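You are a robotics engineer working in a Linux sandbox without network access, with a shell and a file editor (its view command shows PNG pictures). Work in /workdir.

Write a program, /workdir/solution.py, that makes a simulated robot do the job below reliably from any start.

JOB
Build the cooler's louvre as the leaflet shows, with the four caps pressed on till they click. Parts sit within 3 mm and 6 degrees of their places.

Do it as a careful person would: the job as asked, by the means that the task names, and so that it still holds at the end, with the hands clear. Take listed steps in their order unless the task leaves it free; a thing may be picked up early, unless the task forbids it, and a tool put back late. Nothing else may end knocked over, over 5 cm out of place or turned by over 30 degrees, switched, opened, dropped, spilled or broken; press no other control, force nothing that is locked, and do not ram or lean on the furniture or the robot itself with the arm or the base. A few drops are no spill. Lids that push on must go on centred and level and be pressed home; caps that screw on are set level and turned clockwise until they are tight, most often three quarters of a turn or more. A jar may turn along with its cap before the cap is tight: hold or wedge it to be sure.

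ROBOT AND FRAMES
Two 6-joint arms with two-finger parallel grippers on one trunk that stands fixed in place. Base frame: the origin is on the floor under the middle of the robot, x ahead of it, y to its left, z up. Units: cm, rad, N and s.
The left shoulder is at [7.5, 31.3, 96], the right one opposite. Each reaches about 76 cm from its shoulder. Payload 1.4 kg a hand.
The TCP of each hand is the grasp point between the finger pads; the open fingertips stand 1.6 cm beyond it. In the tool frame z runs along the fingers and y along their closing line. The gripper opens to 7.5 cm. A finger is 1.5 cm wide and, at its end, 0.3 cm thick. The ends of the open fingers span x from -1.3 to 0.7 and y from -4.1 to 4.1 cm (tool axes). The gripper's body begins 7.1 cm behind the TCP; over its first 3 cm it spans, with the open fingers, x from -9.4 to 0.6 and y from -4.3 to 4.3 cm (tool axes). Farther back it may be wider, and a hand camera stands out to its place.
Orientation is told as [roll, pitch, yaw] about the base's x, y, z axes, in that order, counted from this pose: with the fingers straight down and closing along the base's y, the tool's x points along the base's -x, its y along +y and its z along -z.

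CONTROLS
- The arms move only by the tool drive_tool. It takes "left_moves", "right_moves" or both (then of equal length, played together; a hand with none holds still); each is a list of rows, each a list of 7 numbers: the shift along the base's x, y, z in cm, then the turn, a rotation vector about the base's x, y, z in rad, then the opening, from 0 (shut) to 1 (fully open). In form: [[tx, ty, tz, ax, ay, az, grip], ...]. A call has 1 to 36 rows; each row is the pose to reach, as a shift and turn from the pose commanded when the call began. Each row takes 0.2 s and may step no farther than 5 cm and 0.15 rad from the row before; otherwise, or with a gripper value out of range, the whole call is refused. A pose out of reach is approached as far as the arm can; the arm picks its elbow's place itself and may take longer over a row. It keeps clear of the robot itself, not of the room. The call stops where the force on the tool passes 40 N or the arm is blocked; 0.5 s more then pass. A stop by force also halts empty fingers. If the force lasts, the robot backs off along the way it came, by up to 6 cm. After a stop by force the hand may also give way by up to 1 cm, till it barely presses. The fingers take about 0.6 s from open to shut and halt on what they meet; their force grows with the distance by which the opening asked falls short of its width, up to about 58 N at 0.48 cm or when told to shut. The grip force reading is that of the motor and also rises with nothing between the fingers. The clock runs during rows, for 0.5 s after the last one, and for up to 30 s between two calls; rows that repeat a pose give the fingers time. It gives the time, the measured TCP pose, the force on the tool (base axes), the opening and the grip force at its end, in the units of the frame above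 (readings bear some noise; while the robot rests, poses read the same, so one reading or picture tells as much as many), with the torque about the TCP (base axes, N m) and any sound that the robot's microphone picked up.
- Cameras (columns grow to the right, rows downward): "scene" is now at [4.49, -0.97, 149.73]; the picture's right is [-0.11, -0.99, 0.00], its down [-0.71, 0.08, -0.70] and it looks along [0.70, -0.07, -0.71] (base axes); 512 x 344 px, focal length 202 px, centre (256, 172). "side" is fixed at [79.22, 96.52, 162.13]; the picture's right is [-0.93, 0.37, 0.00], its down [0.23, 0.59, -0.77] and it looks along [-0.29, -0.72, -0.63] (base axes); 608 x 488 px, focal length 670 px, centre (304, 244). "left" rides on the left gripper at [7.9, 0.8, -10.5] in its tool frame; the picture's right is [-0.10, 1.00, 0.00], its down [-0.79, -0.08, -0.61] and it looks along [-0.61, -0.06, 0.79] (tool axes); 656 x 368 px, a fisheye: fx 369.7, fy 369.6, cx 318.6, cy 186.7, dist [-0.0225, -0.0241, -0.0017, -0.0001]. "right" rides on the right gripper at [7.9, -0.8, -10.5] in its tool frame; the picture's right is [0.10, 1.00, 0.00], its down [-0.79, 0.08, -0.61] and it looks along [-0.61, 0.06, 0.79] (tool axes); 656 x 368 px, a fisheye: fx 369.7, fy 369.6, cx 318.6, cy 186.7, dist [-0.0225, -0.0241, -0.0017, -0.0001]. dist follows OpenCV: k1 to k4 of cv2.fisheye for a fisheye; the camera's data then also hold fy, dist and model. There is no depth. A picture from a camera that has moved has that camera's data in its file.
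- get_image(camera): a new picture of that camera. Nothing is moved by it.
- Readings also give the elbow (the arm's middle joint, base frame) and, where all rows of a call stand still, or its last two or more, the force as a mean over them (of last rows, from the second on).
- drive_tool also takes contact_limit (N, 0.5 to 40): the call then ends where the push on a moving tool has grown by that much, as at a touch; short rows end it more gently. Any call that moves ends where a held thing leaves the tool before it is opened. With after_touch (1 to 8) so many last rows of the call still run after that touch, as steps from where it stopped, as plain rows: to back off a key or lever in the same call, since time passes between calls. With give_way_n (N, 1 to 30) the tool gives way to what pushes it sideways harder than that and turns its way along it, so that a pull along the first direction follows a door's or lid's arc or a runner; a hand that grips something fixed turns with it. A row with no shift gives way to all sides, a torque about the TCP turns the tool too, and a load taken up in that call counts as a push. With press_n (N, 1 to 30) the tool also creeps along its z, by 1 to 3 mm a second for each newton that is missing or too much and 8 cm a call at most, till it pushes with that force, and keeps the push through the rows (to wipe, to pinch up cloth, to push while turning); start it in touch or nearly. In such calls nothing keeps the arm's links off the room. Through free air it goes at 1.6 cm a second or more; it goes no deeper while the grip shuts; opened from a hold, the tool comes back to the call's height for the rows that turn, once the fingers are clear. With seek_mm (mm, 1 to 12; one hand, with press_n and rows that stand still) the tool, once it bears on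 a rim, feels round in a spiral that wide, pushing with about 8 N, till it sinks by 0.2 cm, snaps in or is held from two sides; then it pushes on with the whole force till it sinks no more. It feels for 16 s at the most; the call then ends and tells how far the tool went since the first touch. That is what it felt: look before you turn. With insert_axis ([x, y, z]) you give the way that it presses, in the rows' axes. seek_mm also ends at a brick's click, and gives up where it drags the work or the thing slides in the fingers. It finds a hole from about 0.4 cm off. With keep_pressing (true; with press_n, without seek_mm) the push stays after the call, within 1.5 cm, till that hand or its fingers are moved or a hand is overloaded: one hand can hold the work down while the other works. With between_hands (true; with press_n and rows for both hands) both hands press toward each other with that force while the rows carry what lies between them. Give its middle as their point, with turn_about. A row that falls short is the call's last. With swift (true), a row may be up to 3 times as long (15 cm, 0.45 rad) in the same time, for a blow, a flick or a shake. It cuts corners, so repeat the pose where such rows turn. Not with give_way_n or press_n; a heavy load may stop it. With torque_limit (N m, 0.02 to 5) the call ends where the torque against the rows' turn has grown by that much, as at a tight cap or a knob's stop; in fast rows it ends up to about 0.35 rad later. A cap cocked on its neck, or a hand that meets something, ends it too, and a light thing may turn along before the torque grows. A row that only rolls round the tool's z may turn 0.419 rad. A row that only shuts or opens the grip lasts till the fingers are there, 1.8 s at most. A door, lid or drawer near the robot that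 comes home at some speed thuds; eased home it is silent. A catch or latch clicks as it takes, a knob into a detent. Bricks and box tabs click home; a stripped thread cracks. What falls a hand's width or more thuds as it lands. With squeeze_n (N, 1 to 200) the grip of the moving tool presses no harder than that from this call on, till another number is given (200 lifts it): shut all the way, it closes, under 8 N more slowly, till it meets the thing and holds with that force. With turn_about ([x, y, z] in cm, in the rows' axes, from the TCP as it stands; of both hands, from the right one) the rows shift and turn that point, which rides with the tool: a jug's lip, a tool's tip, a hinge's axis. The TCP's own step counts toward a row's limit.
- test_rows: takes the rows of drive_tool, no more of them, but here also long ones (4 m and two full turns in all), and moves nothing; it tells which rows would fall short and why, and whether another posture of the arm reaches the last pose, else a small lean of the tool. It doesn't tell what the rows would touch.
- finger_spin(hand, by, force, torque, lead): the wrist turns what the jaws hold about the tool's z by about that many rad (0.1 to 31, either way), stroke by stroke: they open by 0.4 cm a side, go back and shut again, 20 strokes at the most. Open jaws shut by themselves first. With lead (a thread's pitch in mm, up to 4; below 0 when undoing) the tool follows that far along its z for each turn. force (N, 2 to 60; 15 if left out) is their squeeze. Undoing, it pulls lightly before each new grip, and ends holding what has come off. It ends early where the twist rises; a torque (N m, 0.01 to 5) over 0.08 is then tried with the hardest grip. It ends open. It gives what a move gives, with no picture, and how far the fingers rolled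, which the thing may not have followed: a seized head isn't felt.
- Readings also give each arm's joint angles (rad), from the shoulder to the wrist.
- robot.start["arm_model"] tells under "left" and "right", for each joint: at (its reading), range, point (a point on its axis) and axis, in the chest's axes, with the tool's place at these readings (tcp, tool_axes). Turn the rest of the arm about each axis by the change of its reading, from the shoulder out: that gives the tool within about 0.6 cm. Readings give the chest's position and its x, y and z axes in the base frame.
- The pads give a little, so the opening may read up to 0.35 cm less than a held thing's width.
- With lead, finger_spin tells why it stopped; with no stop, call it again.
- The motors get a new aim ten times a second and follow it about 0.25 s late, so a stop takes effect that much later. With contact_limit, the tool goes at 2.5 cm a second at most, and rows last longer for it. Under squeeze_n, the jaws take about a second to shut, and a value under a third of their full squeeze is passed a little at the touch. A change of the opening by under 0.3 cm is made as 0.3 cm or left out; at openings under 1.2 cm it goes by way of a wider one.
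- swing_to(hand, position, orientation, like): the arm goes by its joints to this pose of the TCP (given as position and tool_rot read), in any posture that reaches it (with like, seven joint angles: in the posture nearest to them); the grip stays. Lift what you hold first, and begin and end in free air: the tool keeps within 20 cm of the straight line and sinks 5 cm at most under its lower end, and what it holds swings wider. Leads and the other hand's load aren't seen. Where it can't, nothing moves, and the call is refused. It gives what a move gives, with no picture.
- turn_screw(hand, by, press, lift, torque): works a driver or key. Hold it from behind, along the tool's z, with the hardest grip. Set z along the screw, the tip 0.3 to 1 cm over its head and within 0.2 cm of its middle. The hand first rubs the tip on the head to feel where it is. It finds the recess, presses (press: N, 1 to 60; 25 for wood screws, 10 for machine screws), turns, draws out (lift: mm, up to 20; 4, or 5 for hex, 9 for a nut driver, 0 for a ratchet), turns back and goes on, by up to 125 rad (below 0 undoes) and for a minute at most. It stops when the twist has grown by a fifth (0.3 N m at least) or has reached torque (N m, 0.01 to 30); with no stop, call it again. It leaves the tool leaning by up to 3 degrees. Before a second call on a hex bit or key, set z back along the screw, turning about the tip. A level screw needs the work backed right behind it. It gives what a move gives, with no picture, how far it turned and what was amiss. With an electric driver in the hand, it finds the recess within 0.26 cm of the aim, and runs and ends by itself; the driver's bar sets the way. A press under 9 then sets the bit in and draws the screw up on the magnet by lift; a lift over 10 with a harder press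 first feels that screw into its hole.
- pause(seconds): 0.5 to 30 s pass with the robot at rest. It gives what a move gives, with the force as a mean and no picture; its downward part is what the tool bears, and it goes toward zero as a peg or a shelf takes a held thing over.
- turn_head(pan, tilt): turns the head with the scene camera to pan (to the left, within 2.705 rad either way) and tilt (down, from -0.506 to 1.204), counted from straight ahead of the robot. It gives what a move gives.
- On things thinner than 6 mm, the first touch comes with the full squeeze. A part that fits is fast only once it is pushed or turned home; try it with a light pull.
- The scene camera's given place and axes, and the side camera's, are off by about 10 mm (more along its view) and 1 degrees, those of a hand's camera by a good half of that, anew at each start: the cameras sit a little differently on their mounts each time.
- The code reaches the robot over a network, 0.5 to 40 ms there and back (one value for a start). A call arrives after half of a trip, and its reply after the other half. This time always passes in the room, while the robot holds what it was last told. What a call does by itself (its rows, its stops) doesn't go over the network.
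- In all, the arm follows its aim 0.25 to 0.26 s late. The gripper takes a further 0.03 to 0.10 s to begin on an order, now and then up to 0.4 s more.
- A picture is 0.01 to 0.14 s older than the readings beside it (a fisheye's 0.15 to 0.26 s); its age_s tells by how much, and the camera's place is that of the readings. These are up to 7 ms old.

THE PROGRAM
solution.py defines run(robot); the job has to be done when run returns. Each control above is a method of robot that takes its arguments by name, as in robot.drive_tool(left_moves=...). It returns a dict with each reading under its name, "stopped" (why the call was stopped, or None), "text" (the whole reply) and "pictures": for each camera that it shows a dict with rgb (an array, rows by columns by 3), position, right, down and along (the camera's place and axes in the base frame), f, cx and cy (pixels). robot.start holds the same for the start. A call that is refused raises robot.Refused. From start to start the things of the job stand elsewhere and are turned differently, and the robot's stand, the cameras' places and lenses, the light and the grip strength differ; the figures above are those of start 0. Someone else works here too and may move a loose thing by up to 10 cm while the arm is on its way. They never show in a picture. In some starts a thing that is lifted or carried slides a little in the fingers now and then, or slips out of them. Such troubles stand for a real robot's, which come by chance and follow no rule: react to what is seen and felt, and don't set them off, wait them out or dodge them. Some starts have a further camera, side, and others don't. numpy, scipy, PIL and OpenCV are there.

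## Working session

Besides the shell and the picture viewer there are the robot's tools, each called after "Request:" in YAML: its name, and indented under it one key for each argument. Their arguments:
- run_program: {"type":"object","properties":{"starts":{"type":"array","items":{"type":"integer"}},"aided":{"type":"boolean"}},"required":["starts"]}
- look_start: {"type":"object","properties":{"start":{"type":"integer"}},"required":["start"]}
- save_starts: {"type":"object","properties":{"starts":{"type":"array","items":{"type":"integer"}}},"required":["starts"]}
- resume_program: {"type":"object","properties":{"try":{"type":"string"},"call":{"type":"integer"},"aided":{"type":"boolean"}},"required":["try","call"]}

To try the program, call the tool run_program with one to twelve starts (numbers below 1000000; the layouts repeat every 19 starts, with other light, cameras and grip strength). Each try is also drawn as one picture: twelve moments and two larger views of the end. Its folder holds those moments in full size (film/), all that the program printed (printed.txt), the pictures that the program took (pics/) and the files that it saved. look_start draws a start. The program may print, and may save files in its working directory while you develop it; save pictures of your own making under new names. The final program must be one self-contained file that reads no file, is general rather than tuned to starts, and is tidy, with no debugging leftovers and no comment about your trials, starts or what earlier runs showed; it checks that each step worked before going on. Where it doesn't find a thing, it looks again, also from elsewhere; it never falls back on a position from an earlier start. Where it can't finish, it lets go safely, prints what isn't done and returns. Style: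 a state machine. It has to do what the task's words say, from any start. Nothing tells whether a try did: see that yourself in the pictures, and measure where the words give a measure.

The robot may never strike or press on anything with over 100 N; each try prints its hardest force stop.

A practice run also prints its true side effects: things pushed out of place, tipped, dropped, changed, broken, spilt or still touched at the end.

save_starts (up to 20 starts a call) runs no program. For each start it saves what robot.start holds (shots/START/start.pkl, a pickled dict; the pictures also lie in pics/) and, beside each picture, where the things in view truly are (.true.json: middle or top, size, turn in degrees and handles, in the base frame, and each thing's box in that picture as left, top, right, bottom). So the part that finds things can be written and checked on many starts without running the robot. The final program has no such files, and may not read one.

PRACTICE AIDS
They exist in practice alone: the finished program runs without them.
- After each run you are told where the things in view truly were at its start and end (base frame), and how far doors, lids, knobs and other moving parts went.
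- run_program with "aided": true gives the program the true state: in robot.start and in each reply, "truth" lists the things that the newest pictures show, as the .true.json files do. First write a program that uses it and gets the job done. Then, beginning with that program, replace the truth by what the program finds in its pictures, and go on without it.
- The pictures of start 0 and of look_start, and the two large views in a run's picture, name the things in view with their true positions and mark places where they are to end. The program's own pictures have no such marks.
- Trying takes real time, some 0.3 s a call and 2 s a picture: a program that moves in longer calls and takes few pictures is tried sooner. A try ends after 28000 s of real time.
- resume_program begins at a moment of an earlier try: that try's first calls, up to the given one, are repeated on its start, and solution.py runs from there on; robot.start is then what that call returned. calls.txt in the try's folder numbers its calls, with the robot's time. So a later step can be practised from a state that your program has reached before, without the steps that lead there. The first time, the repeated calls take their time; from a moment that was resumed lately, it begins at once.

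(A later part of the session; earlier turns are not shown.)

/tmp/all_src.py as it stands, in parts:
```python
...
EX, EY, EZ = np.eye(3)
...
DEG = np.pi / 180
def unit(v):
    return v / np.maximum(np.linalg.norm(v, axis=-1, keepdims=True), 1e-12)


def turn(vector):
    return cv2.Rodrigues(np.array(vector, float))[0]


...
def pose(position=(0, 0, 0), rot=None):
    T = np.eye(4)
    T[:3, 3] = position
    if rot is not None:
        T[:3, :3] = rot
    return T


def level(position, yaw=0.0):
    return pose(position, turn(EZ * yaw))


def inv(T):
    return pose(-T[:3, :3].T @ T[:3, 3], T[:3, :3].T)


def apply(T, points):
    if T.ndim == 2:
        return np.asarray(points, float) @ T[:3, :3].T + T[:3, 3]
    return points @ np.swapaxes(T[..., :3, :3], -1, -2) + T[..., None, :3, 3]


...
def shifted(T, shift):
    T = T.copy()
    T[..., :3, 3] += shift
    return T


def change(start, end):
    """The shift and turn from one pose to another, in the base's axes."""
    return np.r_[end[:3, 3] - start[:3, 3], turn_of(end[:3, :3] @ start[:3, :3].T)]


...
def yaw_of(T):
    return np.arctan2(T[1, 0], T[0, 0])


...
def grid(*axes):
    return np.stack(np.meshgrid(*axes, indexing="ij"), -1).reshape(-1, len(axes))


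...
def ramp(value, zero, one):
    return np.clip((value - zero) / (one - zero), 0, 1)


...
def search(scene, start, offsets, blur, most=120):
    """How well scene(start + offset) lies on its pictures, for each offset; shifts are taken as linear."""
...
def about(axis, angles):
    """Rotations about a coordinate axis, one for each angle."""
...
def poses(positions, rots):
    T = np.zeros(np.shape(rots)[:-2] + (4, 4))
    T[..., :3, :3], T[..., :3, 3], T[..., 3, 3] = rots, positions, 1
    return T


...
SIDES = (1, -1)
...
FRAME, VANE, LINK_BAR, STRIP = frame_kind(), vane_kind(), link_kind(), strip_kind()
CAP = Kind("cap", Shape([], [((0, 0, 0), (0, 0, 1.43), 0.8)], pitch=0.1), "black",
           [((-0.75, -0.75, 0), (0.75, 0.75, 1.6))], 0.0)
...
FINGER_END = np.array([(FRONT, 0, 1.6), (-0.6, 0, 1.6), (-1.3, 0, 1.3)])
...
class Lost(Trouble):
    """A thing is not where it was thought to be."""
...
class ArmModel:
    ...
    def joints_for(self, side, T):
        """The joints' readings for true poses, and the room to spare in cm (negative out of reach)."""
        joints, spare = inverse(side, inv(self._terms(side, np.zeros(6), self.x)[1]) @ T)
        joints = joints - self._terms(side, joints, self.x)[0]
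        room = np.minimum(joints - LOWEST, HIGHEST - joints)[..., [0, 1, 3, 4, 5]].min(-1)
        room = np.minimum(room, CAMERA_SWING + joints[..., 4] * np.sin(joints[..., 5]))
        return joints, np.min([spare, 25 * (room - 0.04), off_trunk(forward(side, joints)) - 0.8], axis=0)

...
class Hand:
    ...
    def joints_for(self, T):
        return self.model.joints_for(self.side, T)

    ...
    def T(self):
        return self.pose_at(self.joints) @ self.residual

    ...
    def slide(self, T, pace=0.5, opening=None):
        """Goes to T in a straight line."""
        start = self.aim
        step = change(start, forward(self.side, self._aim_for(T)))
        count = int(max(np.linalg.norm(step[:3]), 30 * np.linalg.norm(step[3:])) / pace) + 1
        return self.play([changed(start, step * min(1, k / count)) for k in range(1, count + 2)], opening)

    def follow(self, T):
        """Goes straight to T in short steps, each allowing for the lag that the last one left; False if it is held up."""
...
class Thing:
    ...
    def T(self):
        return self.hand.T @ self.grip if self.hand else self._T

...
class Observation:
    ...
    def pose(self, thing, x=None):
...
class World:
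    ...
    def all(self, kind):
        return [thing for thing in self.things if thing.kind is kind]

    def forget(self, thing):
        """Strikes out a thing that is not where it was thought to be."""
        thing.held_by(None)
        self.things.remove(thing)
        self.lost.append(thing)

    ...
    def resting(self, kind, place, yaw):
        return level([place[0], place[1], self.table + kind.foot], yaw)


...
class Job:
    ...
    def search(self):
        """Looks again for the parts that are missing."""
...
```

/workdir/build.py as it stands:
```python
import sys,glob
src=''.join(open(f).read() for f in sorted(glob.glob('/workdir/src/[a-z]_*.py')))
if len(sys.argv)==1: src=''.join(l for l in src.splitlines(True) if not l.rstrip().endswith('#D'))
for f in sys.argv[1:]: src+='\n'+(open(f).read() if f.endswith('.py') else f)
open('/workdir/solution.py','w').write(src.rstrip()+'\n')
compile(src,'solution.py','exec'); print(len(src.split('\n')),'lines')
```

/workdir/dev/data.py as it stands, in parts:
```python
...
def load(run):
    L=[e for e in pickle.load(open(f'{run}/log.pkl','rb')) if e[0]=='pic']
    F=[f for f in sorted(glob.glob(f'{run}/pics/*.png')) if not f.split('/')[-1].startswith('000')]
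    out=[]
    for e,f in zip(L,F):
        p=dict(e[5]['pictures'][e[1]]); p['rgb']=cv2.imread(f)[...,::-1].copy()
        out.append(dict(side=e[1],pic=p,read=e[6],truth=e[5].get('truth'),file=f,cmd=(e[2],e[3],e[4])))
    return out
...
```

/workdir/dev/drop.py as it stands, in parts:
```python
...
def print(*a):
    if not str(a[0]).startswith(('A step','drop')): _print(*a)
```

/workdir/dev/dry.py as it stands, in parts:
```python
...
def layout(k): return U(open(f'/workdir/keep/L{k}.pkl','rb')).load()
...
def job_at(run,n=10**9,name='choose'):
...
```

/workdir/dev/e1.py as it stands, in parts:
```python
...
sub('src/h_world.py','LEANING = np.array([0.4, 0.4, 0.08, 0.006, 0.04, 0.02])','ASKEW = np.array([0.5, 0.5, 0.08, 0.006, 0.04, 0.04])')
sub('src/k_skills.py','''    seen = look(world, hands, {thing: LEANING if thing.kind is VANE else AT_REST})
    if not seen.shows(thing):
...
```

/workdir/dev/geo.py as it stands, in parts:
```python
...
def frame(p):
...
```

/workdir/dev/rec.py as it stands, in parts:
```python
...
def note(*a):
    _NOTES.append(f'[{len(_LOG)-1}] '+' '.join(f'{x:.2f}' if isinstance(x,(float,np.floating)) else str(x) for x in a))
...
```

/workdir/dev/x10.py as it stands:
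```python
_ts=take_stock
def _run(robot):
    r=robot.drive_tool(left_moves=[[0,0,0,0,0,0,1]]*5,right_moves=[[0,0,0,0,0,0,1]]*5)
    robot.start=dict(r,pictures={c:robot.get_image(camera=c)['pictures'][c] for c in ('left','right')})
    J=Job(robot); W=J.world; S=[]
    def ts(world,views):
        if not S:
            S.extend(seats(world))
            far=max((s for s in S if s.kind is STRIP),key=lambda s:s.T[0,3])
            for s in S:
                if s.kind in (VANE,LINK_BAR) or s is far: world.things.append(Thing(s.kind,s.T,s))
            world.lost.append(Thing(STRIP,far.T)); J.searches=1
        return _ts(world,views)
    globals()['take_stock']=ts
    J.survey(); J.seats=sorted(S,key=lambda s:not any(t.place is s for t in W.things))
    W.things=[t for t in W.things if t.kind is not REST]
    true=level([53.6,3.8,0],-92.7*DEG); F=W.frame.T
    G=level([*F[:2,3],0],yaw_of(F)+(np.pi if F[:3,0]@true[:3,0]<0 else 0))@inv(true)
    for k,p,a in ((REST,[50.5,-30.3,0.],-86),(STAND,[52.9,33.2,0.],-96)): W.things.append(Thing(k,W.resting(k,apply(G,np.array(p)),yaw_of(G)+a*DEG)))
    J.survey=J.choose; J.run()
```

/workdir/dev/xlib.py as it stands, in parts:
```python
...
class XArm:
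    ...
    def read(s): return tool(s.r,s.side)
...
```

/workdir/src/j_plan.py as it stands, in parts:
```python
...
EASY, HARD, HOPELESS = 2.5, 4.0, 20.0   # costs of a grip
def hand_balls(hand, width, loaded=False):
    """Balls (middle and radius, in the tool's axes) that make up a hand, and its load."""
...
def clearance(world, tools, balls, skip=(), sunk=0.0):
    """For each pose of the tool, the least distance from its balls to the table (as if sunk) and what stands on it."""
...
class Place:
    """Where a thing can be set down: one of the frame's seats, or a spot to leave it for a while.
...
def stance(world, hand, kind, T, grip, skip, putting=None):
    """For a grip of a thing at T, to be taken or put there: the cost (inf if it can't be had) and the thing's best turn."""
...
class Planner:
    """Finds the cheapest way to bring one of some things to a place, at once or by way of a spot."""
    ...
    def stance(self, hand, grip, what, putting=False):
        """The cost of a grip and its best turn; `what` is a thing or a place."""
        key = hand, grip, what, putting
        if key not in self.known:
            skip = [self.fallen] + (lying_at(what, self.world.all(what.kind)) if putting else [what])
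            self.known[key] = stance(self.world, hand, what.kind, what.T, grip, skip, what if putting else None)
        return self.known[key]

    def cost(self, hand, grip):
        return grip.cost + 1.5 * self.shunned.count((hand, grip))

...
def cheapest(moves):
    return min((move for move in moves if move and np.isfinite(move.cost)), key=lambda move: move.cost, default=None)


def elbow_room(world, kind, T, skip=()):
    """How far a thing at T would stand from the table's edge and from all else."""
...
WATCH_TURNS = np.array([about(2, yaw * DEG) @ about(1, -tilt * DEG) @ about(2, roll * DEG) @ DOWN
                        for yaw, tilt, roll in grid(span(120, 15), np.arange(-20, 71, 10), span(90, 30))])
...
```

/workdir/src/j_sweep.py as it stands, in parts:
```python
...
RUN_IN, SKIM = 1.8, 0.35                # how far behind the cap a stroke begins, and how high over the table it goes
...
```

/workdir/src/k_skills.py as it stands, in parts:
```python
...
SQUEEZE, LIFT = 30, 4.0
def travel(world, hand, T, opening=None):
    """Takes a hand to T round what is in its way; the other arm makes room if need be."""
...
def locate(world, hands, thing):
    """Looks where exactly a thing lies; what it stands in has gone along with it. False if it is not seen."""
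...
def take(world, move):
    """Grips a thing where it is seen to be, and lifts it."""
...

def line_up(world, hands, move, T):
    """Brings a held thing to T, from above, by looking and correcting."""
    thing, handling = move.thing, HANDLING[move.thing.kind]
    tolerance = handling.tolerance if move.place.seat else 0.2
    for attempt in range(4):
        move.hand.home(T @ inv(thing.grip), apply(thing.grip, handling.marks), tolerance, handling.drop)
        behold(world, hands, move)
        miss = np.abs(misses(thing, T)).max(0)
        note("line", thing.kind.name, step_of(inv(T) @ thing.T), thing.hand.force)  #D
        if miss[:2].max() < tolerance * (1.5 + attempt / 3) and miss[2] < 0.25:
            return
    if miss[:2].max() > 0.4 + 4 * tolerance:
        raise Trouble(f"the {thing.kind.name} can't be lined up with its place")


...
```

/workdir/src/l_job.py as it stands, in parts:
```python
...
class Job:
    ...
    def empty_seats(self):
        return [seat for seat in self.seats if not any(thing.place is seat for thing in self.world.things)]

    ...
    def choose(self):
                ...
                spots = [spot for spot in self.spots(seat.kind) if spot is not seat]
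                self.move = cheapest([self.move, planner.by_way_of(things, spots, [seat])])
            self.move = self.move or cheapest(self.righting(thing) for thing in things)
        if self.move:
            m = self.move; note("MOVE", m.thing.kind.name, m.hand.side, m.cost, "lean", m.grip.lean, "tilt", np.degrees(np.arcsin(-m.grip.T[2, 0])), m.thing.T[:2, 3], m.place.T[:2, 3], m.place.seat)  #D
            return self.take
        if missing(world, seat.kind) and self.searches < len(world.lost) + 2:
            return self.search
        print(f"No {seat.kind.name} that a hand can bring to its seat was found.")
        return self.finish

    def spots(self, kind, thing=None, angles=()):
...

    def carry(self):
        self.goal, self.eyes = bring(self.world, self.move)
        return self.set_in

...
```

```bash
cd /workdir; python3 - <<'E'
import glob,re
for f in sorted(glob.glob('runs/0[3-6]*/notes.txt')):
    L=open(f).read().split('\n')
    for i,l in enumerate(L):
        if re.search(r'MOVE (keeper strip|link bar).*lean -?(24|12)',l):
            nxt=[x for x in L[i+1:i+90] if re.search('shut|TROUBLE|LEFT|MOVE',x)][:2]
            print(f[5:-10],l[:75],'|',*[x[:50] for x in nxt])
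E
```

```text
035_start10 [253] MOVE keeper strip right 15.68 lean -24 tilt 31.60 [ 67.96 -20.13] [41 | [261] shut 1.32 26.80 [-0.42 -0.05 -0.27  0.    0. [284] LEFT keeper strip [ 0.06  0.03 -0.39 -0.01  
035_start12 [88] MOVE keeper strip right 13.96 lean 24 tilt -0.00 [ 52.95 -35.66] [41.  | [99] shut 0.02 0.00 [-0.45  0.07  0.1   0.   -0.   [101] TROUBLE the fingers missed the keeper strip
035_start12 [103] MOVE keeper strip right 15.33 lean 24 tilt 8.00 [ 54.29 -35.95] [41.  | [118] shut 0.00 0.00 [-0.43 -0.05  0.05  0.   -0.  [120] TROUBLE the fingers missed the keeper strip
035_start12 [122] MOVE keeper strip right 15.48 lean 24 tilt -0.00 [ 56.5  -36.66] [41. | [167] TROUBLE the fingers can't get at the keeper  [169] MOVE keeper strip right 15.32 lean 24 tilt 8
035_start12 [169] MOVE keeper strip right 15.32 lean 24 tilt 8.00 [ 59.32 -36.98] [41.  | [179] shut 0.90 31.80 [-0.45  0.15  0.14  0.01 -0. [244] TROUBLE the keeper strip can't be lined up w
035_start12 [405] MOVE keeper strip right 15.90 lean 24 tilt -0.00 [ 61.8  -38.26] [39. | [448] TROUBLE the fingers can't get at the keeper 
035_start13 [149] MOVE keeper strip right 15.08 lean 24 tilt -0.00 [ 60.41 -22.95] [41. | [190] shut 0.00 0.50 [-1.21 -0.21 -0.27 -0.    0.0 [192] TROUBLE the fingers missed the keeper strip
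035_start13 [194] MOVE keeper strip right 15.42 lean 24 tilt 8.00 [ 61.36 -22.79] [33.5 | [200] TROUBLE the keeper strip is not where it was [220] MOVE keeper strip right 5.48 lean -35 tilt 1
035_start13 [272] MOVE keeper strip right 15.36 lean 24 tilt 8.00 [ 67.53 -22.84] [33.5 | [312] TROUBLE the fingers can't get at the keeper  [314] MOVE keeper strip right 17.17 lean 24 tilt -
035_start13 [314] MOVE keeper strip right 17.17 lean 24 tilt -0.00 [ 70.49 -22.41] [41. | [384] TROUBLE the fingers can't get at the keeper  [386] MOVE keeper strip right 7.43 lean 35 tilt -2
035_start13 [416] MOVE keeper strip right 14.91 lean -24 tilt 18.21 [ 70.88 -24.76] [ 5 | [479] TROUBLE the fingers can't get at the keeper  [481] MOVE keeper strip right 18.25 lean -24 tilt 
035_start13 [481] MOVE keeper strip right 18.25 lean -24 tilt -0.00 [ 71.88 -23.76] [ 5 | [550] TROUBLE the fingers can't get at the keeper  [552] MOVE keeper strip right 16.11 lean -24 tilt 
035_start13 [552] MOVE keeper strip right 16.11 lean -24 tilt 31.60 [ 71.15 -23.94] [ 5 | [556] TROUBLE the right hand can't reach its place
035_start15 [148] MOVE keeper strip right 15.26 lean 24 tilt -0.00 [ 54.41 -31.94] [41. | [217] TROUBLE the fingers can't get at the keeper  [219] MOVE keeper strip right 15.27 lean 24 tilt 8
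035_start15 [219] MOVE keeper strip right 15.27 lean 24 tilt 8.00 [ 58.33 -31.97] [41.  | [254] shut 0.00 3.00 [-0.89  0.08  0.46  0.01  0.0 [256] TROUBLE the fingers missed the keeper strip
035_start15 [258] MOVE keeper strip right 15.90 lean 24 tilt -0.00 [ 61.14 -30.26] [41. | [273] shut 1.44 28.30 [-0.67  0.13  0.03  0.01  0. [288] LEFT keeper strip [ 0.01 -0.08  0.02  0.02 -
035_start16 [121] MOVE keeper strip right 9.68 lean 12 tilt 34.13 [ 66.33 -33.77] [38.  | [129] shut 1.31 28.40 [-0.31  0.15 -0.04  0.01  0. [151] LEFT keeper strip [-0.08 -0.03 -0.46 -0.   -
036_start11 [186] MOVE keeper strip right 11.25 lean 24 tilt -0.00 [ 62.13 -30.06] [36. | [192] shut 0.93 31.70 [-0.51  0.02 -0.12  0.    0. [212] LEFT keeper strip [ 0.79 -0.09  0.12 -0.01  
036_start3 [145] MOVE keeper strip right 7.01 lean -12 tilt -4.08 [ 60.36 -42.37] [56. | [153] shut 0.94 27.00 [-0.22  0.02  0.08  0.01  0. [175] LEFT keeper strip [ 0.38 -0.    0.01 -0.   -
037_start163 [449] MOVE keeper strip right 10.04 lean -24 tilt -18.21 [ 61.6  -24.49] [  | [458] shut 1.34 30.50 [-0.2   0.02 -0.07  0.01  0. [478] LEFT keeper strip [-0.05 -0.16 -0.12  0.    
037_start190 [503] MOVE keeper strip right 11.76 lean 24 tilt -0.00 [ 69.74 -23.96] [42. | [511] shut 0.93 35.20 [-0.48 -0.09 -0.21 -0.    0. [538] LEFT keeper strip [-0.06  0.34 -0.5   0.    
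037_start192 [435] MOVE keeper strip right 11.16 lean 24 tilt 18.21 [ 68.99 -39.55] [ 51 | [443] shut 1.33 28.70 [-0.48  0.06 -0.21  0.01  0. [460] LEFT keeper strip [-0.03  0.25 -0.97 -0.    
```

```bash
cd /workdir; python3 - <<'E'
s=open('src/j_sweep.py').read().rstrip('\n')
s+='''


# ---------------------------------------------------------------- raking a long part to where it can be taken

class Pull:
    """Shut fingers, from the tool's pose `start` in a thing's axes, draw that thing along by `shift`."""

    def __init__(self, cost, hand, thing, start, shift):
        self.cost, self.hand, self.thing, self.start, self.shift = cost, hand, thing, start, shift


def best_pull(world, hand, thing, tip, shift):
    """The easiest way for a hand to draw its fingertips from the point `tip` by `shift`."""
    balls, tips = hand_balls(hand, 0.0), FINGER_END @ np.swapaxes(WATCH_TURNS, 1, 2)
    balls[:, 3] += 0.8 * ramp(balls[:, 2], 0, -6)
    tools = poses(tip - np.c_[tips[..., :2].mean(1), tips[..., 2].min(1)], WATCH_TURNS)
    way = np.array([shifted(tools, step) for step in (LIFT * EZ, *np.linspace(0, shift, 8))])
    joints, room = hand.joints_for(way)
    costs = (3 * ramp(room, 4.0, 1.0) ** 2 + 0.3 * (joints[..., 4:] ** 2).sum(-1)).max(0) + tools[:, 2, 2]
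    for n in sorted(np.nonzero(room.min(0) > 1.0)[0], key=costs.take):
        if min(*clearance(world, way[:2, n], balls, [], 0.3), *clearance(world, way[2:, n], balls, [thing], 0.3)) > 0.3:
            return Pull(costs[n], hand, thing, inv(thing.T) @ tools[n], shift)
    return None


def pulls(planner, thing):
    """The ways to swing a long thing about one of its ends, to where it is much easier to take."""
    def grip_cost(place):
        return min(planner.cost(hand, grip) + planner.stance(hand, grip, place)[0]
                   for grip in planner.grips[kind] for hand in world.hands)

    world, kind, skin = planner.world, thing.kind, apply(thing.T, thing.kind.skin)
    now, wanted = grip_cost(thing), min(elbow_room(world, kind, thing.T, [thing]) - 0.5, 0.5)
    for end, side, angle in grid(SIDES, SIDES, [8 * DEG, 16 * DEG, 24 * DEG]) if now > 2 * HARD else []:
        half = end * thing.T[:3, :3] @ (kind.hull[-1] * kind.axis) * [1, 1, 0]
        pivot, along = apply(thing.T, kind.hull.mean(0)) * [1, 1, 0] - half, side * unit(np.cross(EZ, half))
        place, lever = Place(kind, level(pivot, side * angle) @ pose(-pivot) @ thing.T), 1.7 * half
        if elbow_room(world, kind, place.T, [thing]) < wanted:
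            continue
        section = skin[np.abs((skin - pivot - lever) @ unit(half)) < 2]
        behind, height = ((section - pivot) @ along).min() - RUN_IN, section[:, 2].min() + np.ptp(section[:, 2]) / 4
        tip, shift = pivot + lever + behind * along + height * EZ, (RUN_IN + np.linalg.norm(lever) * np.tan(angle)) * along
        pull = cheapest(best_pull(world, hand, thing, tip, shift) for hand in world.hands)
        if pull and grip_cost(place) < now - 2:
            pull.cost += grip_cost(place)
            pull.place = place  #D
            yield pull


'''
open('src/j_sweep.py','w').write(s)

s=open('src/k_skills.py').read()
s=s.replace('''def line_up(world, hands, move, T):''','''def rake(world, pull):
    """Sets the shut fingertips behind a thing, where it is seen to be, and draws it along."""
    hand, thing = pull.hand, pull.thing
    travel(world, hand, shifted(thing.T @ pull.start, LIFT * EZ), 0.0)
    lag = hand.lag
    for rise in (2.0, 0.0):
        if not locate(world, [hand], thing):
            raise Lost(thing, "is not where it was")
        hand.follow(shifted(thing.T @ pull.start, rise * EZ))
    note("rake down", change(hand.T, thing.T @ pull.start), hand.force)  #D
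    hand.follow(shifted(thing.T @ pull.start, pull.shift))
    note("raked", change(hand.T, shifted(thing.T @ pull.start, pull.shift)), hand.force)  #D
    hand.follow(shifted(hand.T, 0.3 * EZ - 0.6 * unit(pull.shift)))
    hand.lag = lag
    hand.slide(shifted(hand.T, LIFT * EZ), 0.8)


def line_up(world, hands, move, T):''')
open('src/k_skills.py','w').write(s)

s=open('src/l_job.py').read()
s=s.replace('''        print(f"No {seat.kind.name} that a hand can bring to its seat was found.")
        return self.finish
''','''        return self.rake
''')
s=s.replace('''    def carry(self):''','''    def rake(self):
        """Draws a long part that no hand can take to a better place; it is then looked for anew."""
        world, kind = self.world, self.empty_seats()[0].kind
        loose = [thing for thing in world.all(kind) if kind is not CAP and not thing.place]
        pull = cheapest(pull for thing in loose for pull in pulls(Planner(world, self.shunned, thing), thing))
        if not pull:
            print(f"No {kind.name} that a hand can bring to its seat was found.")
            return self.finish
        note("PULL", kind.name, pull.hand.side, pull.cost, pull.shift, (pull.thing.T @ pull.start)[:3, 2:].T)  #D
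        self.troubles += 1
        rake(world, pull)
        world.forget(pull.thing)
        return self.choose

    def carry(self):''')
open('src/l_job.py','w').write(s)
E
cd dev; cat > t103.py <<'E'
from dry import *
J=job_at('062_start251',292); W=J.world
true=level([53.6,3.8,0],-92.7*DEG); F=W.frame.T
G=level([*F[:2,3],0],yaw_of(F)+(np.pi if F[:3,0]@true[:3,0]<0 else 0))@inv(true)
s=max(W.all(STRIP),key=lambda t:t.T[0,3])
for x,y,a in ((70,-9.2,-92),(72.9,-9,-91),(70,-20,-90),(73,-25,-80),(68,0,-92),(70,18,-95),(76,-30,-90)):
    p=apply(G,np.array([x,y,0.])); s.T=W.resting(STRIP,p,yaw_of(G)+a*DEG); s.T[2,3]=W.table; s.place=None
    t=time.time(); P=list(pulls(Planner(W,[],s),s)); print(x,y,a,round(time.time()-t))
    for q in P: print('   ',q.hand.side,round(q.cost,1),q.shift,(s.T@q.start)[:3,2],(s.T@q.start)[:3,3]-W.table*EZ)
E
python3 t103.py
```

```text
70 -9.2 -92 3
    right 12.5 [-4.879  0.518 -0.   ] [ 0.663  0.383 -0.643] [ 68.438 -22.46    1.539]
    right 7.0 [-8.092  0.859 -0.   ] [ 0.663  0.383 -0.643] [ 68.438 -22.46    1.539]
72.9 -9 -91 4
    right 18.5 [-4.887  0.433 -0.   ] [ 0.663  0.383 -0.643] [ 71.507 -22.437   1.539]
    right 13.8 [-8.105  0.718 -0.   ] [ 0.663  0.383 -0.643] [ 71.507 -22.437   1.539]
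    right 8.7 [-11.594   1.026  -0.   ] [ 0.663  0.383 -0.643] [ 71.507 -22.437   1.539]
70 -20 -90 5
    right 11.9 [-4.894  0.347 -0.   ] [ 0.663  0.383 -0.643] [ 67.998 -33.174   1.539]
73 -25 -80 4
68 0 -92 5
70 18 -95 7
    left 11.5 [-4.845  0.772  0.   ] [ 0.643  0.    -0.766] [72.708 23.116  1.476]
    left 8.2 [-8.036  1.281  0.   ] [ 0.643  0.    -0.766] [72.708 23.116  1.476]
76 -30 -90 2
```

```bash
cd /workdir; python3 build.py dev/rec.py dev/x10.py
```

```text
2854 lines
```

Request:
resume_program:
  try: "061_start251"
  call: 395

```text
start 251: the program ran to its end; ended at 1614 s after 265 calls; force stops 0; side effects: none; picture: runs/065_start251/film.png
truly, at the start (base frame, cm): vane middle [54.0, 42.9, 76.4], turned -96.0 degrees; vane middle [53.7, 40.1, 76.4], turned -96.0 degrees; vane middle [53.4, 37.3, 76.4], turned -96.0 degrees; vane middle [53.1, 34.6, 76.4], turned -96.0 degrees; vane middle [52.8, 31.8, 76.4], turned -96.0 degrees; vane middle [52.5, 29.0, 76.4], turned -96.0 degrees; vane middle [52.2, 26.2, 76.4], turned -96.0 degrees; vane middle [51.9, 23.4, 76.4], turned -96.0 degrees; link bar middle [38.7, -22.0, 76.2], turned 67.0 degrees; keeper strip middle [47.8, -30.5, 75.8], turned -86.0 degrees; keeper strip middle [53.2, -30.1, 75.8], turned -86.0 degrees; press cap middle [66.8, 0.3, 74.9], turned 141.0 degrees; press cap middle [54.7, -13.0, 74.9], turned 155.0 degrees; press cap middle [37.7, -8.9, 74.9], turned 115.0 degrees; press cap middle [62.6, -30.5, 74.9], turned 71.0 degrees; strip rest middle [50.5, -30.3, 74.7], turned -86.0 degrees
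truly, at the end (base frame, cm): vane middle [54.0, 13.6, 77.2], turned -92.0 degrees; vane middle [53.9, 10.8, 77.2], turned -93.0 degrees; vane middle [53.8, 8.1, 77.2], turned -92.0 degrees; vane middle [53.6, 5.3, 77.2], turned -92.0 degrees; vane middle [53.5, 2.5, 77.2], turned -92.0 degrees; vane middle [53.4, -0.3, 77.2], turned -93.0 degrees; vane middle [53.3, -3.1, 77.2], turned -93.0 degrees; vane middle [53.1, -5.9, 77.2], turned -93.0 degrees; link bar middle [53.6, 3.9, 78.6], turned 87.0 degrees; keeper strip middle [61.0, 3.5, 79.2], turned -93.0 degrees; keeper strip middle [46.2, 4.2, 79.2], turned 88.0 degrees; press cap middle [46.7, 16.4, 80.5], turned 150.0 degrees; press cap middle [45.6, -7.9, 80.5], turned 103.0 degrees; press cap middle [61.6, 15.8, 80.5], turned 163.0 degrees; press cap middle [60.5, -8.6, 80.5], turned 84.0 degrees; strip rest middle [50.5, -30.3, 74.7], turned -86.0 degrees
The louvre is built.
```

```bash
cd /workdir; grep -v "  try\|  fit\|  fallen\|  frame" runs/065_start251/notes.txt | cut -c1-170 | head -28; grep MOVE runs/065_start251/notes.txt; tail -1 runs/064_start251/calls.txt
```

```text
[25] FALLEN keeper strip [ 69.74 -13.17  76.07] [ 0.   -0.04 -1.  ] 0.90
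[25] found [8, 2, 1, 4] [ 60.19 -33.97]q0.90/258 c0.90 [39.49  7.46]q0.87/256 c1.00 [ 53.56 -15.59]q0.85/180 c1.00 [ 36.89 -10.27]q0.87/243 c0.94
[25] STATE choose
[25] STATE rake
[25] PULL keeper strip right 5.66 [-11.56   1.32  -0.  ] [[  0.66   0.38  -0.64]
 [ 70.3  -23.44  76.59]]
[27]   look r:F0.00/0 L0.00/0 t0.72/363 c1.00 x [-0.14  0.1   0.28  0.46  0.1  -0.01]
[32]   look r:F0.00/0 L0.00/0 t0.80/356 c1.00 x [-0.12  0.04  0.02  0.21 -0.09  0.  ]
[36] rake down [-0.1  -0.03 -0.11 -0.    0.   -0.  ] [-0.6  0.5 -0.1]
[45] raked [-5.79  0.64 -0.4  -0.    0.01 -0.  ] [0.6 1.  0.9]
[47] STATE choose
[47] STATE search
[69] FALLEN keeper strip [ 66.06 -12.94  76.08] [-0.    0.01 -1.  ] 0.94
[69] found [8, 2, 1, 4] [ 60.19 -33.97]q0.90/258 c0.90 [39.49  7.46]q0.87/256 c1.00 [ 53.56 -15.59]q0.85/180 c1.00 [ 36.89 -10.27]q0.87/243 c0.94
[69] STATE choose
[69] MOVE keeper strip right 10.65 lean 12 tilt -19.54 [ 66.06 -12.94] [ 36.5 -34. ] False
[69] STATE take
[71]   look r:F0.00/0 L0.00/0 t0.78/237 c1.00 x [-0.08 -0.12  0.07 -0.09  0.18  0.01]
[71] take right keeper strip [ 0.22  0.18 -2.47 -0.01  0.01 -0.  ]
[73] home 2 [0.09 0.01 0.1 ]
[74]   look r:F0.00/0 L0.00/0 t0.80/241 c1.00 x [ 0.02 -0.   -0.06 -0.01  0.03 -0.  ]
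[74] take right keeper strip [-0.04 -0.   -0.16 -0.    0.01  0.  ]
[75] down [-0.03 -0.01 -0.15 -0.    0.   -0.  ] [-2.9 -1.3  2.8]
[76] shut 1.38 30.10 [-0.33 -0.12 -0.17 -0.    0.01 -0.01]
[77] STATE carry
[81]   look r:F0.00/0 L0.00/0 t0.85/72 l:F0.00/0 L0.00/0 t0.83/662 c0.43 x [ 0.03 -0.03 -0.1   0.07  0.05  0.06 -0.   -0.07 -0.08]
[81] STATE set_in
[83] home 2 [0.05 0.   0.15]
[69] MOVE keeper strip right 10.65 lean 12 tilt -19.54 [ 66.06 -12.94] [ 36.5 -34. ] False
[94] MOVE keeper strip right 1.86 lean 0 tilt 30.00 [ 36.51 -33.95] [46.28  2.22] True
[129] MOVE cap left 0.87 lean 0 tilt 30.00 [ 36.89 -10.27] [62.69 12.45] True
[168] MOVE cap left 0.57 lean 0 tilt 20.00 [39.49  7.46] [47.81 14.32] True
[198] MOVE cap right 1.06 lean 0 tilt 35.00 [ 60.19 -33.97] [ 59.65 -11.76] True
[226] MOVE cap right 1.52 lean 0 tilt 30.00 [ 53.56 -15.59] [44.76 -9.88] True
502 1305.9 s drive_tool
```

View /workdir/runs/065_start251/film.png

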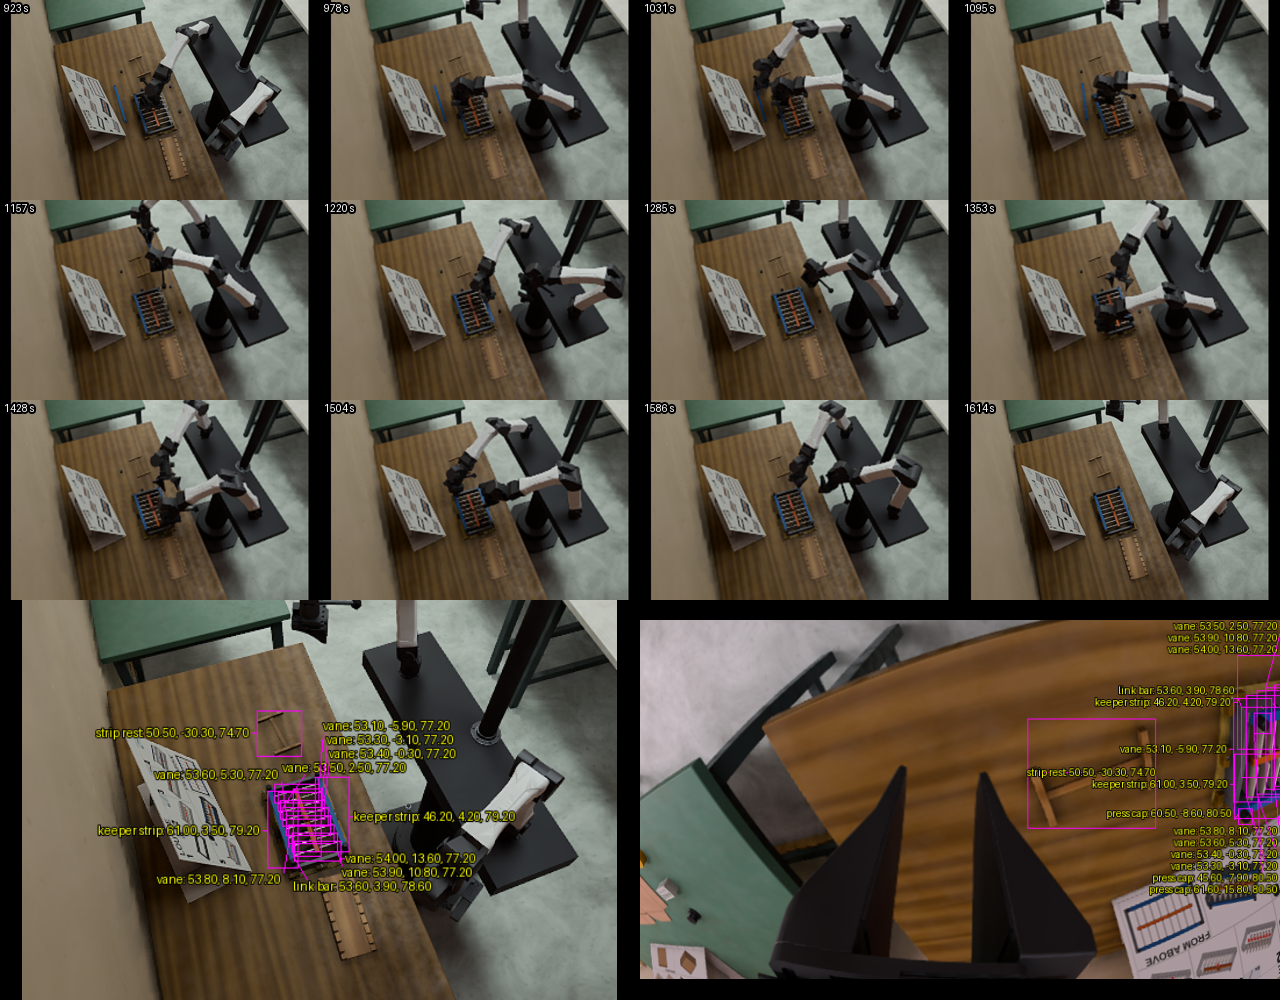

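```bash
cd /workdir; cp keep/sol_final3.py solution.py; python3 - <<'E'
import pickle,numpy as np
np.set_printoptions(precision=2,suppress=True,linewidth=200)
L=pickle.load(open('runs/065_start251/log.pkl','rb'))
aim=None
for n in range(26,48):
    name,kw,r=L[n]
    if name!='drive_tool' or 'right_moves' not in kw: continue
    p=np.array(r['right_position']); aim=p if aim is None else aim+kw['right_moves'][-1][:3]
    print(n,len(kw['right_moves']),p,aim-p,np.array(r['right_tool_rot']),r.get('right_mean force',r['right_wrist_force']),r['stopped'],r.get('heard'))
E
```

```text
26 24 [ 72.05 -18.17  79.51] [0. 0. 0.] [-0.8  -0.4   1.84] [0.2, 0.7, 0.3] None None
28 3 [ 71.96 -18.3   78.99] [ 0.08 -0.02  0.15] [-0.8  -0.4   1.83] [-0.6, -0.1, 0.6] None None
29 3 [ 71.88 -18.5   78.39] [ 0.13 -0.09  0.29] [-0.79 -0.39  1.83] [-1.2, 0.4, -0.1] None None
30 3 [ 72.03 -18.7   78.33] [-0.03 -0.17  0.  ] [-0.8  -0.38  1.84] [-0.2, -0.5, 0.1] None None
31 4 [ 71.82 -19.    77.66] [-0.03 -0.14 -0.11] [-0.78 -0.38  1.83] [-0.3, 0.3, 0.7] None None
33 3 [ 71.68 -19.15  77.06] [ 0.12 -0.07 -0.03] [-0.78 -0.38  1.83] [2.1, 0.4, -0.7] None None
34 3 [ 71.8  -19.09  76.45] [ 0.16 -0.14  0.13] [-0.78 -0.38  1.82] [-0.3, -0.3, 1.2] None None
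35 3 [ 71.9  -19.16  76.1 ] [ 0.12 -0.21  0.12] [-0.78 -0.38  1.82] [-1.6, 1.0, 0.4] None None
36 3 [ 71.97 -19.27  75.67] [ 0.03 -0.25  0.01] [-0.78 -0.38  1.82] [-0.6, 0.5, -0.1] None None
37 4 [ 71.7  -19.27  75.64] [-0.41 -0.25  0.04] [-0.8  -0.38  1.83] [0.3, 0.2, -0.2] None None
38 5 [ 70.54 -19.42  75.73] [-0.4  -0.08 -0.03] [-0.79 -0.38  1.82] [0.1, 0.9, 1.4] None None
39 4 [ 70.   -19.39  75.78] [-0.55  0.05 -0.14] [-0.78 -0.38  1.82] [0.9, 1.4, 1.3] None None
40 4 [ 69.22 -19.33  75.84] [-0.63  0.13 -0.31] [-0.78 -0.38  1.82] [1.6, 0.3, 1.7] None None
41 4 [ 68.68 -19.24  75.91] [-0.87  0.13 -0.56] [-0.79 -0.38  1.83] [1.5, 0.3, 1.0] None None
42 5 [ 67.81 -19.13  75.93] [-0.95  0.03 -0.83] [-0.79 -0.38  1.82] [1.4, -0.7, 2.2] None None
43 4 [ 67.31 -19.18  75.93] [-1.23 -0.02 -1.1 ] [-0.79 -0.38  1.83] [1.2, -0.5, 2.3] None None
44 5 [ 66.54 -19.22  75.95] [-1.44 -0.03 -1.39] [-0.8  -0.38  1.82] [1.1, 0.3, 3.2] None None
45 5 [ 65.93 -19.22  76.  ] [-1.74 -0.03 -1.73] [-0.79 -0.38  1.82] [0.6, 1.0, 0.9] None None
46 5 [ 65.98 -19.26  75.92] [-0.88  0.   -1.02] [-0.76 -0.38  1.81] [-1.2, -0.2, 0.9] None None
47 8 [ 65.87 -19.31  78.9 ] [0.18 0.11 1.11] [-0.75 -0.38  1.8 ] [0.4, 0.5, -0.2] None None
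```

```bash
cd /workdir/dev; cat > t104.py <<'E'
from dry import *
R=np.random.default_rng(1); t0=time.time()
while time.time()-t0<200:
    k=R.integers(19); W=layout(k); kind=[VANE,LINK_BAR,STRIP][R.integers(3)]; s=W.all(kind)[0]
    mid=kind.hull.mean(0); rot=about(2,R.normal(0,.5)+np.pi/2*(kind is not VANE))@turn(kind.axis*R.integers(4)*np.pi/2)
    if R.random()<.25: rot=Rotation.random(random_state=R.integers(999)).as_matrix()
    T=pose([R.uniform(62,78),R.uniform(-40,35),0],rot)@pose(-mid); s.T=shifted(T,(W.table-apply(T,kind.hull)[:,2].min())*EZ); s.place=None
    if elbow_room(W,kind,s.T,[s])<0: continue
    P=Planner(W,[],s); now=min(P.cost(h,g)+P.stance(h,g,s)[0] for g in P.grips[kind] for h in W.hands)
    p=cheapest(pulls(P,s)); print(k,kind.name[0],s.T[:2,3].round(),round(now,1),p and round(p.cost,1),end=' | ',flush=True)
E
python3 t104.py; cd ..; python3 build.py dev/rec.py dev/x10.py
```

```text
15 l [ 67. -29.] 12.5 None | 9 l [ 71. -19.] inf None | 11 k [ 70. -35.] 13.9 9.7 | 11 k [72. 19.] inf None | 14 k [ 73. -27.] 14.0 3.8 | 7 l [ 67. -32.] inf None | 13 v [ 71. -25.] inf None | 3 k [73. -6.] inf None | 3 k [75. 17.] inf None | 13 l [ 75. -18.] 2.2 None | 18 k [ 70. -39.] inf 13.0 | 5 l [ 80. -20.] inf None | 15 l [ 70. -30.] 2.2 None | 7 v [72. 25.] inf None | 10 v [69.  5.] inf None | 10 l [ 71. -28.] 1.7 None | 0 k [ 73. -19.] 6.1 None | 18 k [76. 30.] inf None | 9 k [ 68. -14.] inf None | 8 k [ 72. -31.] 13.6 10.4 | 1 v [ 72. -37.] inf 1.4 | 12 l [75. 11.] 8.5 None | 16 v [71. 31.] inf None | 1 v [66.  2.] inf 3.2 | 3 l [71. 32.] inf None | 4 l [71.  7.] inf None | 1 l [70.  4.] 18.6 None | 2 v [ 76. -39.] inf 3.3 | 5 l [ 64. -33.] inf None | 3 l [72. -4.] inf None | 4 l [66. 28.] inf None | 5 k [69. -7.] inf None | 2 l [69.  2.] inf None | 1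 l [ 75. -13.] inf None | 4 v [ 64. -34.] inf 0.4 | 11 k [ 76. -36.] inf 5.9 | 18 l [69. 24.] 9.6 None | 17 l [ 76. -42.] inf None | 11 l [71. 26.] 3.4 None | 18 l [ 72. -39.] inf None | 0 l [68. 26.] 0.9 None | 14 v [ 64. -27.] inf None | 5 k [ 74. -13.] inf None | 5 l [ 73. -16.] inf None | 8 v [ 73. -15.] inf None | 11 l [77. 32.] inf None | 2 l [79. 27.] inf None | 13 k [ 74. -27.] 12.7 3.5 | 8 k [ 65. -27.] 4.1 None | 1 l [ 70. -25.] 0.5 None | 9 v [ 69. -13.] inf 4.9 | 3 k [74. 22.] 14.7 None | 6 v [ 78. -23.] 0.9 None | 14 v [66.  1.] inf None | 2854 lines
```

Request:
resume_program:
  try: "064_start251"
  call: 502

```text
start 251: the program ran to its end; ended at 2320 s after 356 calls; force stops 0; side effects: none; picture: runs/066_start251/film.png
truly, at the start (base frame, cm): vane middle [54.0, 42.9, 76.4], turned -96.0 degrees; vane middle [53.7, 40.1, 76.4], turned -96.0 degrees; vane middle [53.4, 37.3, 76.4], turned -96.0 degrees; vane middle [53.1, 34.6, 76.4], turned -96.0 degrees; vane middle [52.8, 31.8, 76.4], turned -96.0 degrees; vane middle [52.5, 29.0, 76.4], turned -96.0 degrees; vane middle [52.2, 26.2, 76.4], turned -96.0 degrees; vane middle [51.9, 23.4, 76.4], turned -96.0 degrees; link bar middle [38.7, -22.0, 76.2], turned 67.0 degrees; keeper strip middle [47.8, -30.5, 75.8], turned -86.0 degrees; keeper strip middle [53.2, -30.1, 75.8], turned -86.0 degrees; press cap middle [66.8, 0.3, 74.9], turned 141.0 degrees; press cap middle [54.7, -13.0, 74.9], turned 155.0 degrees; press cap middle [37.7, -8.9, 74.9], turned 115.0 degrees; press cap middle [62.6, -30.5, 74.9], turned 71.0 degrees; strip rest middle [50.5, -30.3, 74.7], turned -86.0 degrees
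truly, at the end (base frame, cm): vane middle [54.0, 13.6, 77.2], turned -92.0 degrees; vane middle [53.9, 10.8, 77.2], turned -93.0 degrees; vane middle [53.8, 8.0, 77.2], turned -92.0 degrees; vane middle [53.6, 5.2, 77.2], turned -92.0 degrees; vane middle [53.5, 2.4, 77.2], turned -92.0 degrees; vane middle [53.4, -0.4, 77.2], turned -93.0 degrees; vane middle [53.3, -3.2, 77.2], turned -93.0 degrees; vane middle [53.1, -6.0, 77.2], turned -93.0 degrees; link bar middle [53.6, 3.9, 78.6], turned 87.0 degrees; keeper strip middle [61.1, 3.5, 79.2], turned -93.0 degrees; keeper strip middle [46.1, 4.2, 79.2], turned 87.0 degrees; press cap middle [46.6, 16.4, 80.5], turned 134.0 degrees; press cap middle [45.6, -8.0, 80.5], turned 88.0 degrees; press cap middle [61.6, 15.7, 80.5], turned 163.0 degrees; press cap middle [60.5, -8.7, 80.5], turned 89.0 degrees; strip rest middle [50.5, -30.3, 74.7], turned -86.0 degrees
A step failed: the fingers missed the keeper strip.
A step failed: the keeper strip does not lie as it seemed to.
A step failed: the fingers missed the keeper strip.
The louvre is built.
```

```bash
cd /workdir; cp keep/sol_final3.py solution.py; grep -E "MOVE|PULL|rake|TROUBLE|FALLEN|shut|STOP" runs/066_start251/notes.txt | cut -c1-150 | head -40
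```

```text
[25] FALLEN keeper strip [ 72.97 -13.24  76.05] [ 0.02 -0.98 -0.21] 0.66
[25] MOVE keeper strip right 19.38 lean -24 tilt -8.00 [ 72.97 -13.24] [ 45.5 -20. ] False
[39] shut 0.00 31.60 [-0.04  0.    0.94  0.   -0.   -0.  ]
[41] TROUBLE the fingers missed the keeper strip
[43] MOVE keeper strip right 14.10 lean -24 tilt -8.00 [ 71.12 -13.85] [ 45.5 -20. ] False
[62] shut 0.00 28.10 [-0.22 -0.11  0.31  0.    0.01 -0.  ]
[64] TROUBLE the keeper strip does not lie as it seemed to
[88] FALLEN keeper strip [ 71.86 -13.13  75.9 ] [-0.    0.01 -1.  ] 0.92
[88] STATE rake
[88] PULL keeper strip right 8.59 [-11.58   1.15  -0.  ] [[  0.66   0.38  -0.64]
[98] rake down [-0.09 -0.   -0.22  0.    0.01 -0.  ] [-0.6 -0.4  0.8]
[106] raked [-6.42  0.6  -0.47 -0.    0.01 -0.  ] [0.8 0.4 2.7]
[130] FALLEN keeper strip [ 68.82 -12.88  74.9 ] [ 0.   -0.01  1.  ] 0.94
[130] MOVE keeper strip right 14.08 lean 24 tilt -18.21 [ 68.82 -12.88] [ 36.5 -34. ] False
[138] shut 0.00 0.20 [-0.43 -0.12 -0.53 -0.01  0.03 -0.01]
[140] TROUBLE the fingers missed the keeper strip
[142] MOVE keeper strip right 14.24 lean 24 tilt -18.21 [ 68.73 -12.73] [ 36.5 -34. ] False
[161] shut 1.35 30.40 [-0.55  0.03 -0.33 -0.    0.03 -0.  ]
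[181] MOVE keeper strip right 1.89 lean 0 tilt 30.00 [ 36.5  -32.62] [46.22  2.16] True
[193] shut 1.30 29.40 [ 0.24 -0.02  0.1   0.01 -0.   -0.  ]
[213] MOVE cap left 0.87 lean 0 tilt 30.00 [ 36.81 -10.26] [62.62 12.4 ] True
[221] shut 1.48 29.40 [-0.08  0.08  0.06  0.   -0.01 -0.  ]
[247] MOVE cap left 0.57 lean 0 tilt 20.00 [39.41  7.39] [47.73 14.26] True
[253] shut 1.48 30.00 [ 0.1  -0.02  0.22  0.   -0.01 -0.  ]
[280] MOVE cap right 1.06 lean 0 tilt 35.00 [ 59.9  -34.04] [ 59.59 -11.81] True
[286] shut 1.48 26.70 [ 0.08 -0.02  0.25  0.01 -0.   -0.  ]
[316] MOVE cap right 1.51 lean 0 tilt 30.00 [ 53.55 -15.67] [44.7  -9.95] True
[323] shut 1.48 29.30 [-0.02 -0.05  0.1   0.    0.   -0.01]
```

```bash
cd /workdir; python3 build.py; cp solution.py keep/sol_final4.py; rm -rf keep/src_067; cp -r src keep/src_067; diff keep/sol_final3.py solution.py; awk '{ if (length>m) m=length } END {print m}' keep/sol_final3.py; awk '{ if (length>m) m=length } END {print m}' solution.py; grep -c "note(" solution.py; python3 -m pyflakes solution.py 2>&1 | head
```

```text
2725 lines
1949a1950,1995
> # ---------------------------------------------------------------- raking a long part to where it can be taken
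> 
> class Pull:
>     """Shut fingers, from the tool's pose `start` in a thing's axes, draw that thing along by `shift`."""
> 
>     def __init__(self, cost, hand, thing, start, shift):
>         self.cost, self.hand, self.thing, self.start, self.shift = cost, hand, thing, start, shift
> 
> 
> def best_pull(world, hand, thing, tip, shift):
>     """The easiest way for a hand to draw its fingertips from the point `tip` by `shift`."""
>     balls, tips = hand_balls(hand, 0.0), FINGER_END @ np.swapaxes(WATCH_TURNS, 1, 2)
>     balls[:, 3] += 0.8 * ramp(balls[:, 2], 0, -6)
>     tools = poses(tip - np.c_[tips[..., :2].mean(1), tips[..., 2].min(1)], WATCH_TURNS)
>     way = np.array([shifted(tools, step) for step in (LIFT * EZ, *np.linspace(0, shift, 8))])
>     joints, room = hand.joints_for(way)
>     costs = (3 * ramp(room, 4.0, 1.0) ** 2 + 0.3 * (joints[..., 4:] ** 2).sum(-1)).max(0) + tools[:, 2, 2]
>     for n in sorted(np.nonzero(room.min(0) > 1.0)[0], key=costs.take):
>         if min(*clearance(world, way[:2, n], balls, [], 0.3), *clearance(world, way[2:, n], balls, [thing], 0.3)) > 0.3:
>             return Pull(costs[n], hand, thing, inv(thing.T) @ tools[n], shift)
>     return None
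> 
> 
> def pulls(planner, thing):
>     """The ways to swing a long thing about one of its ends, to where it is much easier to take."""
>     def grip_cost(place):
>         return min(planner.cost(hand, grip) + planner.stance(hand, grip, place)[0]
>                    for grip in planner.grips[kind] for hand in world.hands)
> 
>     world, kind, skin = planner.world, thing.kind, apply(thing.T, thing.kind.skin)
>     now, wanted = grip_cost(thing), min(elbow_room(world, kind, thing.T, [thing]) - 0.5, 0.5)
>     for end, side, angle in grid(SIDES, SIDES, [8 * DEG, 16 * DEG, 24 * DEG]) if now > 2 * HARD else []:
>         half = end * thing.T[:3, :3] @ (kind.hull[-1] * kind.axis) * [1, 1, 0]
>         pivot, along = apply(thing.T, kind.hull.mean(0)) * [1, 1, 0] - half, side * unit(np.cross(EZ, half))
>         place, lever = Place(kind, level(pivot, side * angle) @ pose(-pivot) @ thing.T), 1.7 * half
>         if elbow_room(world, kind, place.T, [thing]) < wanted:
>             continue
>         section = skin[np.abs((skin - pivot - lever) @ unit(half)) < 2]
>         behind, height = ((section - pivot) @ along).min() - RUN_IN, section[:, 2].min() + np.ptp(section[:, 2]) / 4
>         tip, shift = pivot + lever + behind * along + height * EZ, (RUN_IN + np.linalg.norm(lever) * np.tan(angle)) * along
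>         pull = cheapest(best_pull(world, hand, thing, tip, shift) for hand in world.hands)
>         if pull and grip_cost(place) < now - 2:
>             pull.cost += grip_cost(place)
>             yield pull
> 
> 
2186a2233,2247
> def rake(world, pull):
>     """Sets the shut fingertips behind a thing, where it is seen to be, and draws it along."""
>     hand, thing = pull.hand, pull.thing
>     travel(world, hand, shifted(thing.T @ pull.start, LIFT * EZ), 0.0)
>     lag = hand.lag
>     for rise in (2.0, 0.0):
>         if not locate(world, [hand], thing):
>             raise Lost(thing, "is not where it was")
>         hand.follow(shifted(thing.T @ pull.start, rise * EZ))
>     hand.follow(shifted(thing.T @ pull.start, pull.shift))
>     hand.follow(shifted(hand.T, 0.3 * EZ - 0.6 * unit(pull.shift)))
>     hand.lag = lag
>     hand.slide(shifted(hand.T, LIFT * EZ), 0.8)
> 
> 
2484,2485c2545
<         print(f"No {seat.kind.name} that a hand can bring to its seat was found.")
<         return self.finish
---
>         return self.rake
2561a2622,2634
> 
>     def rake(self):
>         """Draws a long part that no hand can take to a better place; it is then looked for anew."""
>         world, kind = self.world, self.empty_seats()[0].kind
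>         loose = [thing for thing in world.all(kind) if kind is not CAP and not thing.place]
>         pull = cheapest(pull for thing in loose for pull in pulls(Planner(world, self.shunned, thing), thing))
>         if not pull:
>             print(f"No {kind.name} that a hand can bring to its seat was found.")
>             return self.finish
>         self.troubles += 1
>         rake(world, pull)
>         world.forget(pull.thing)
>         return self.choose
130
130
0
python3.13: No module named pyflakes
```

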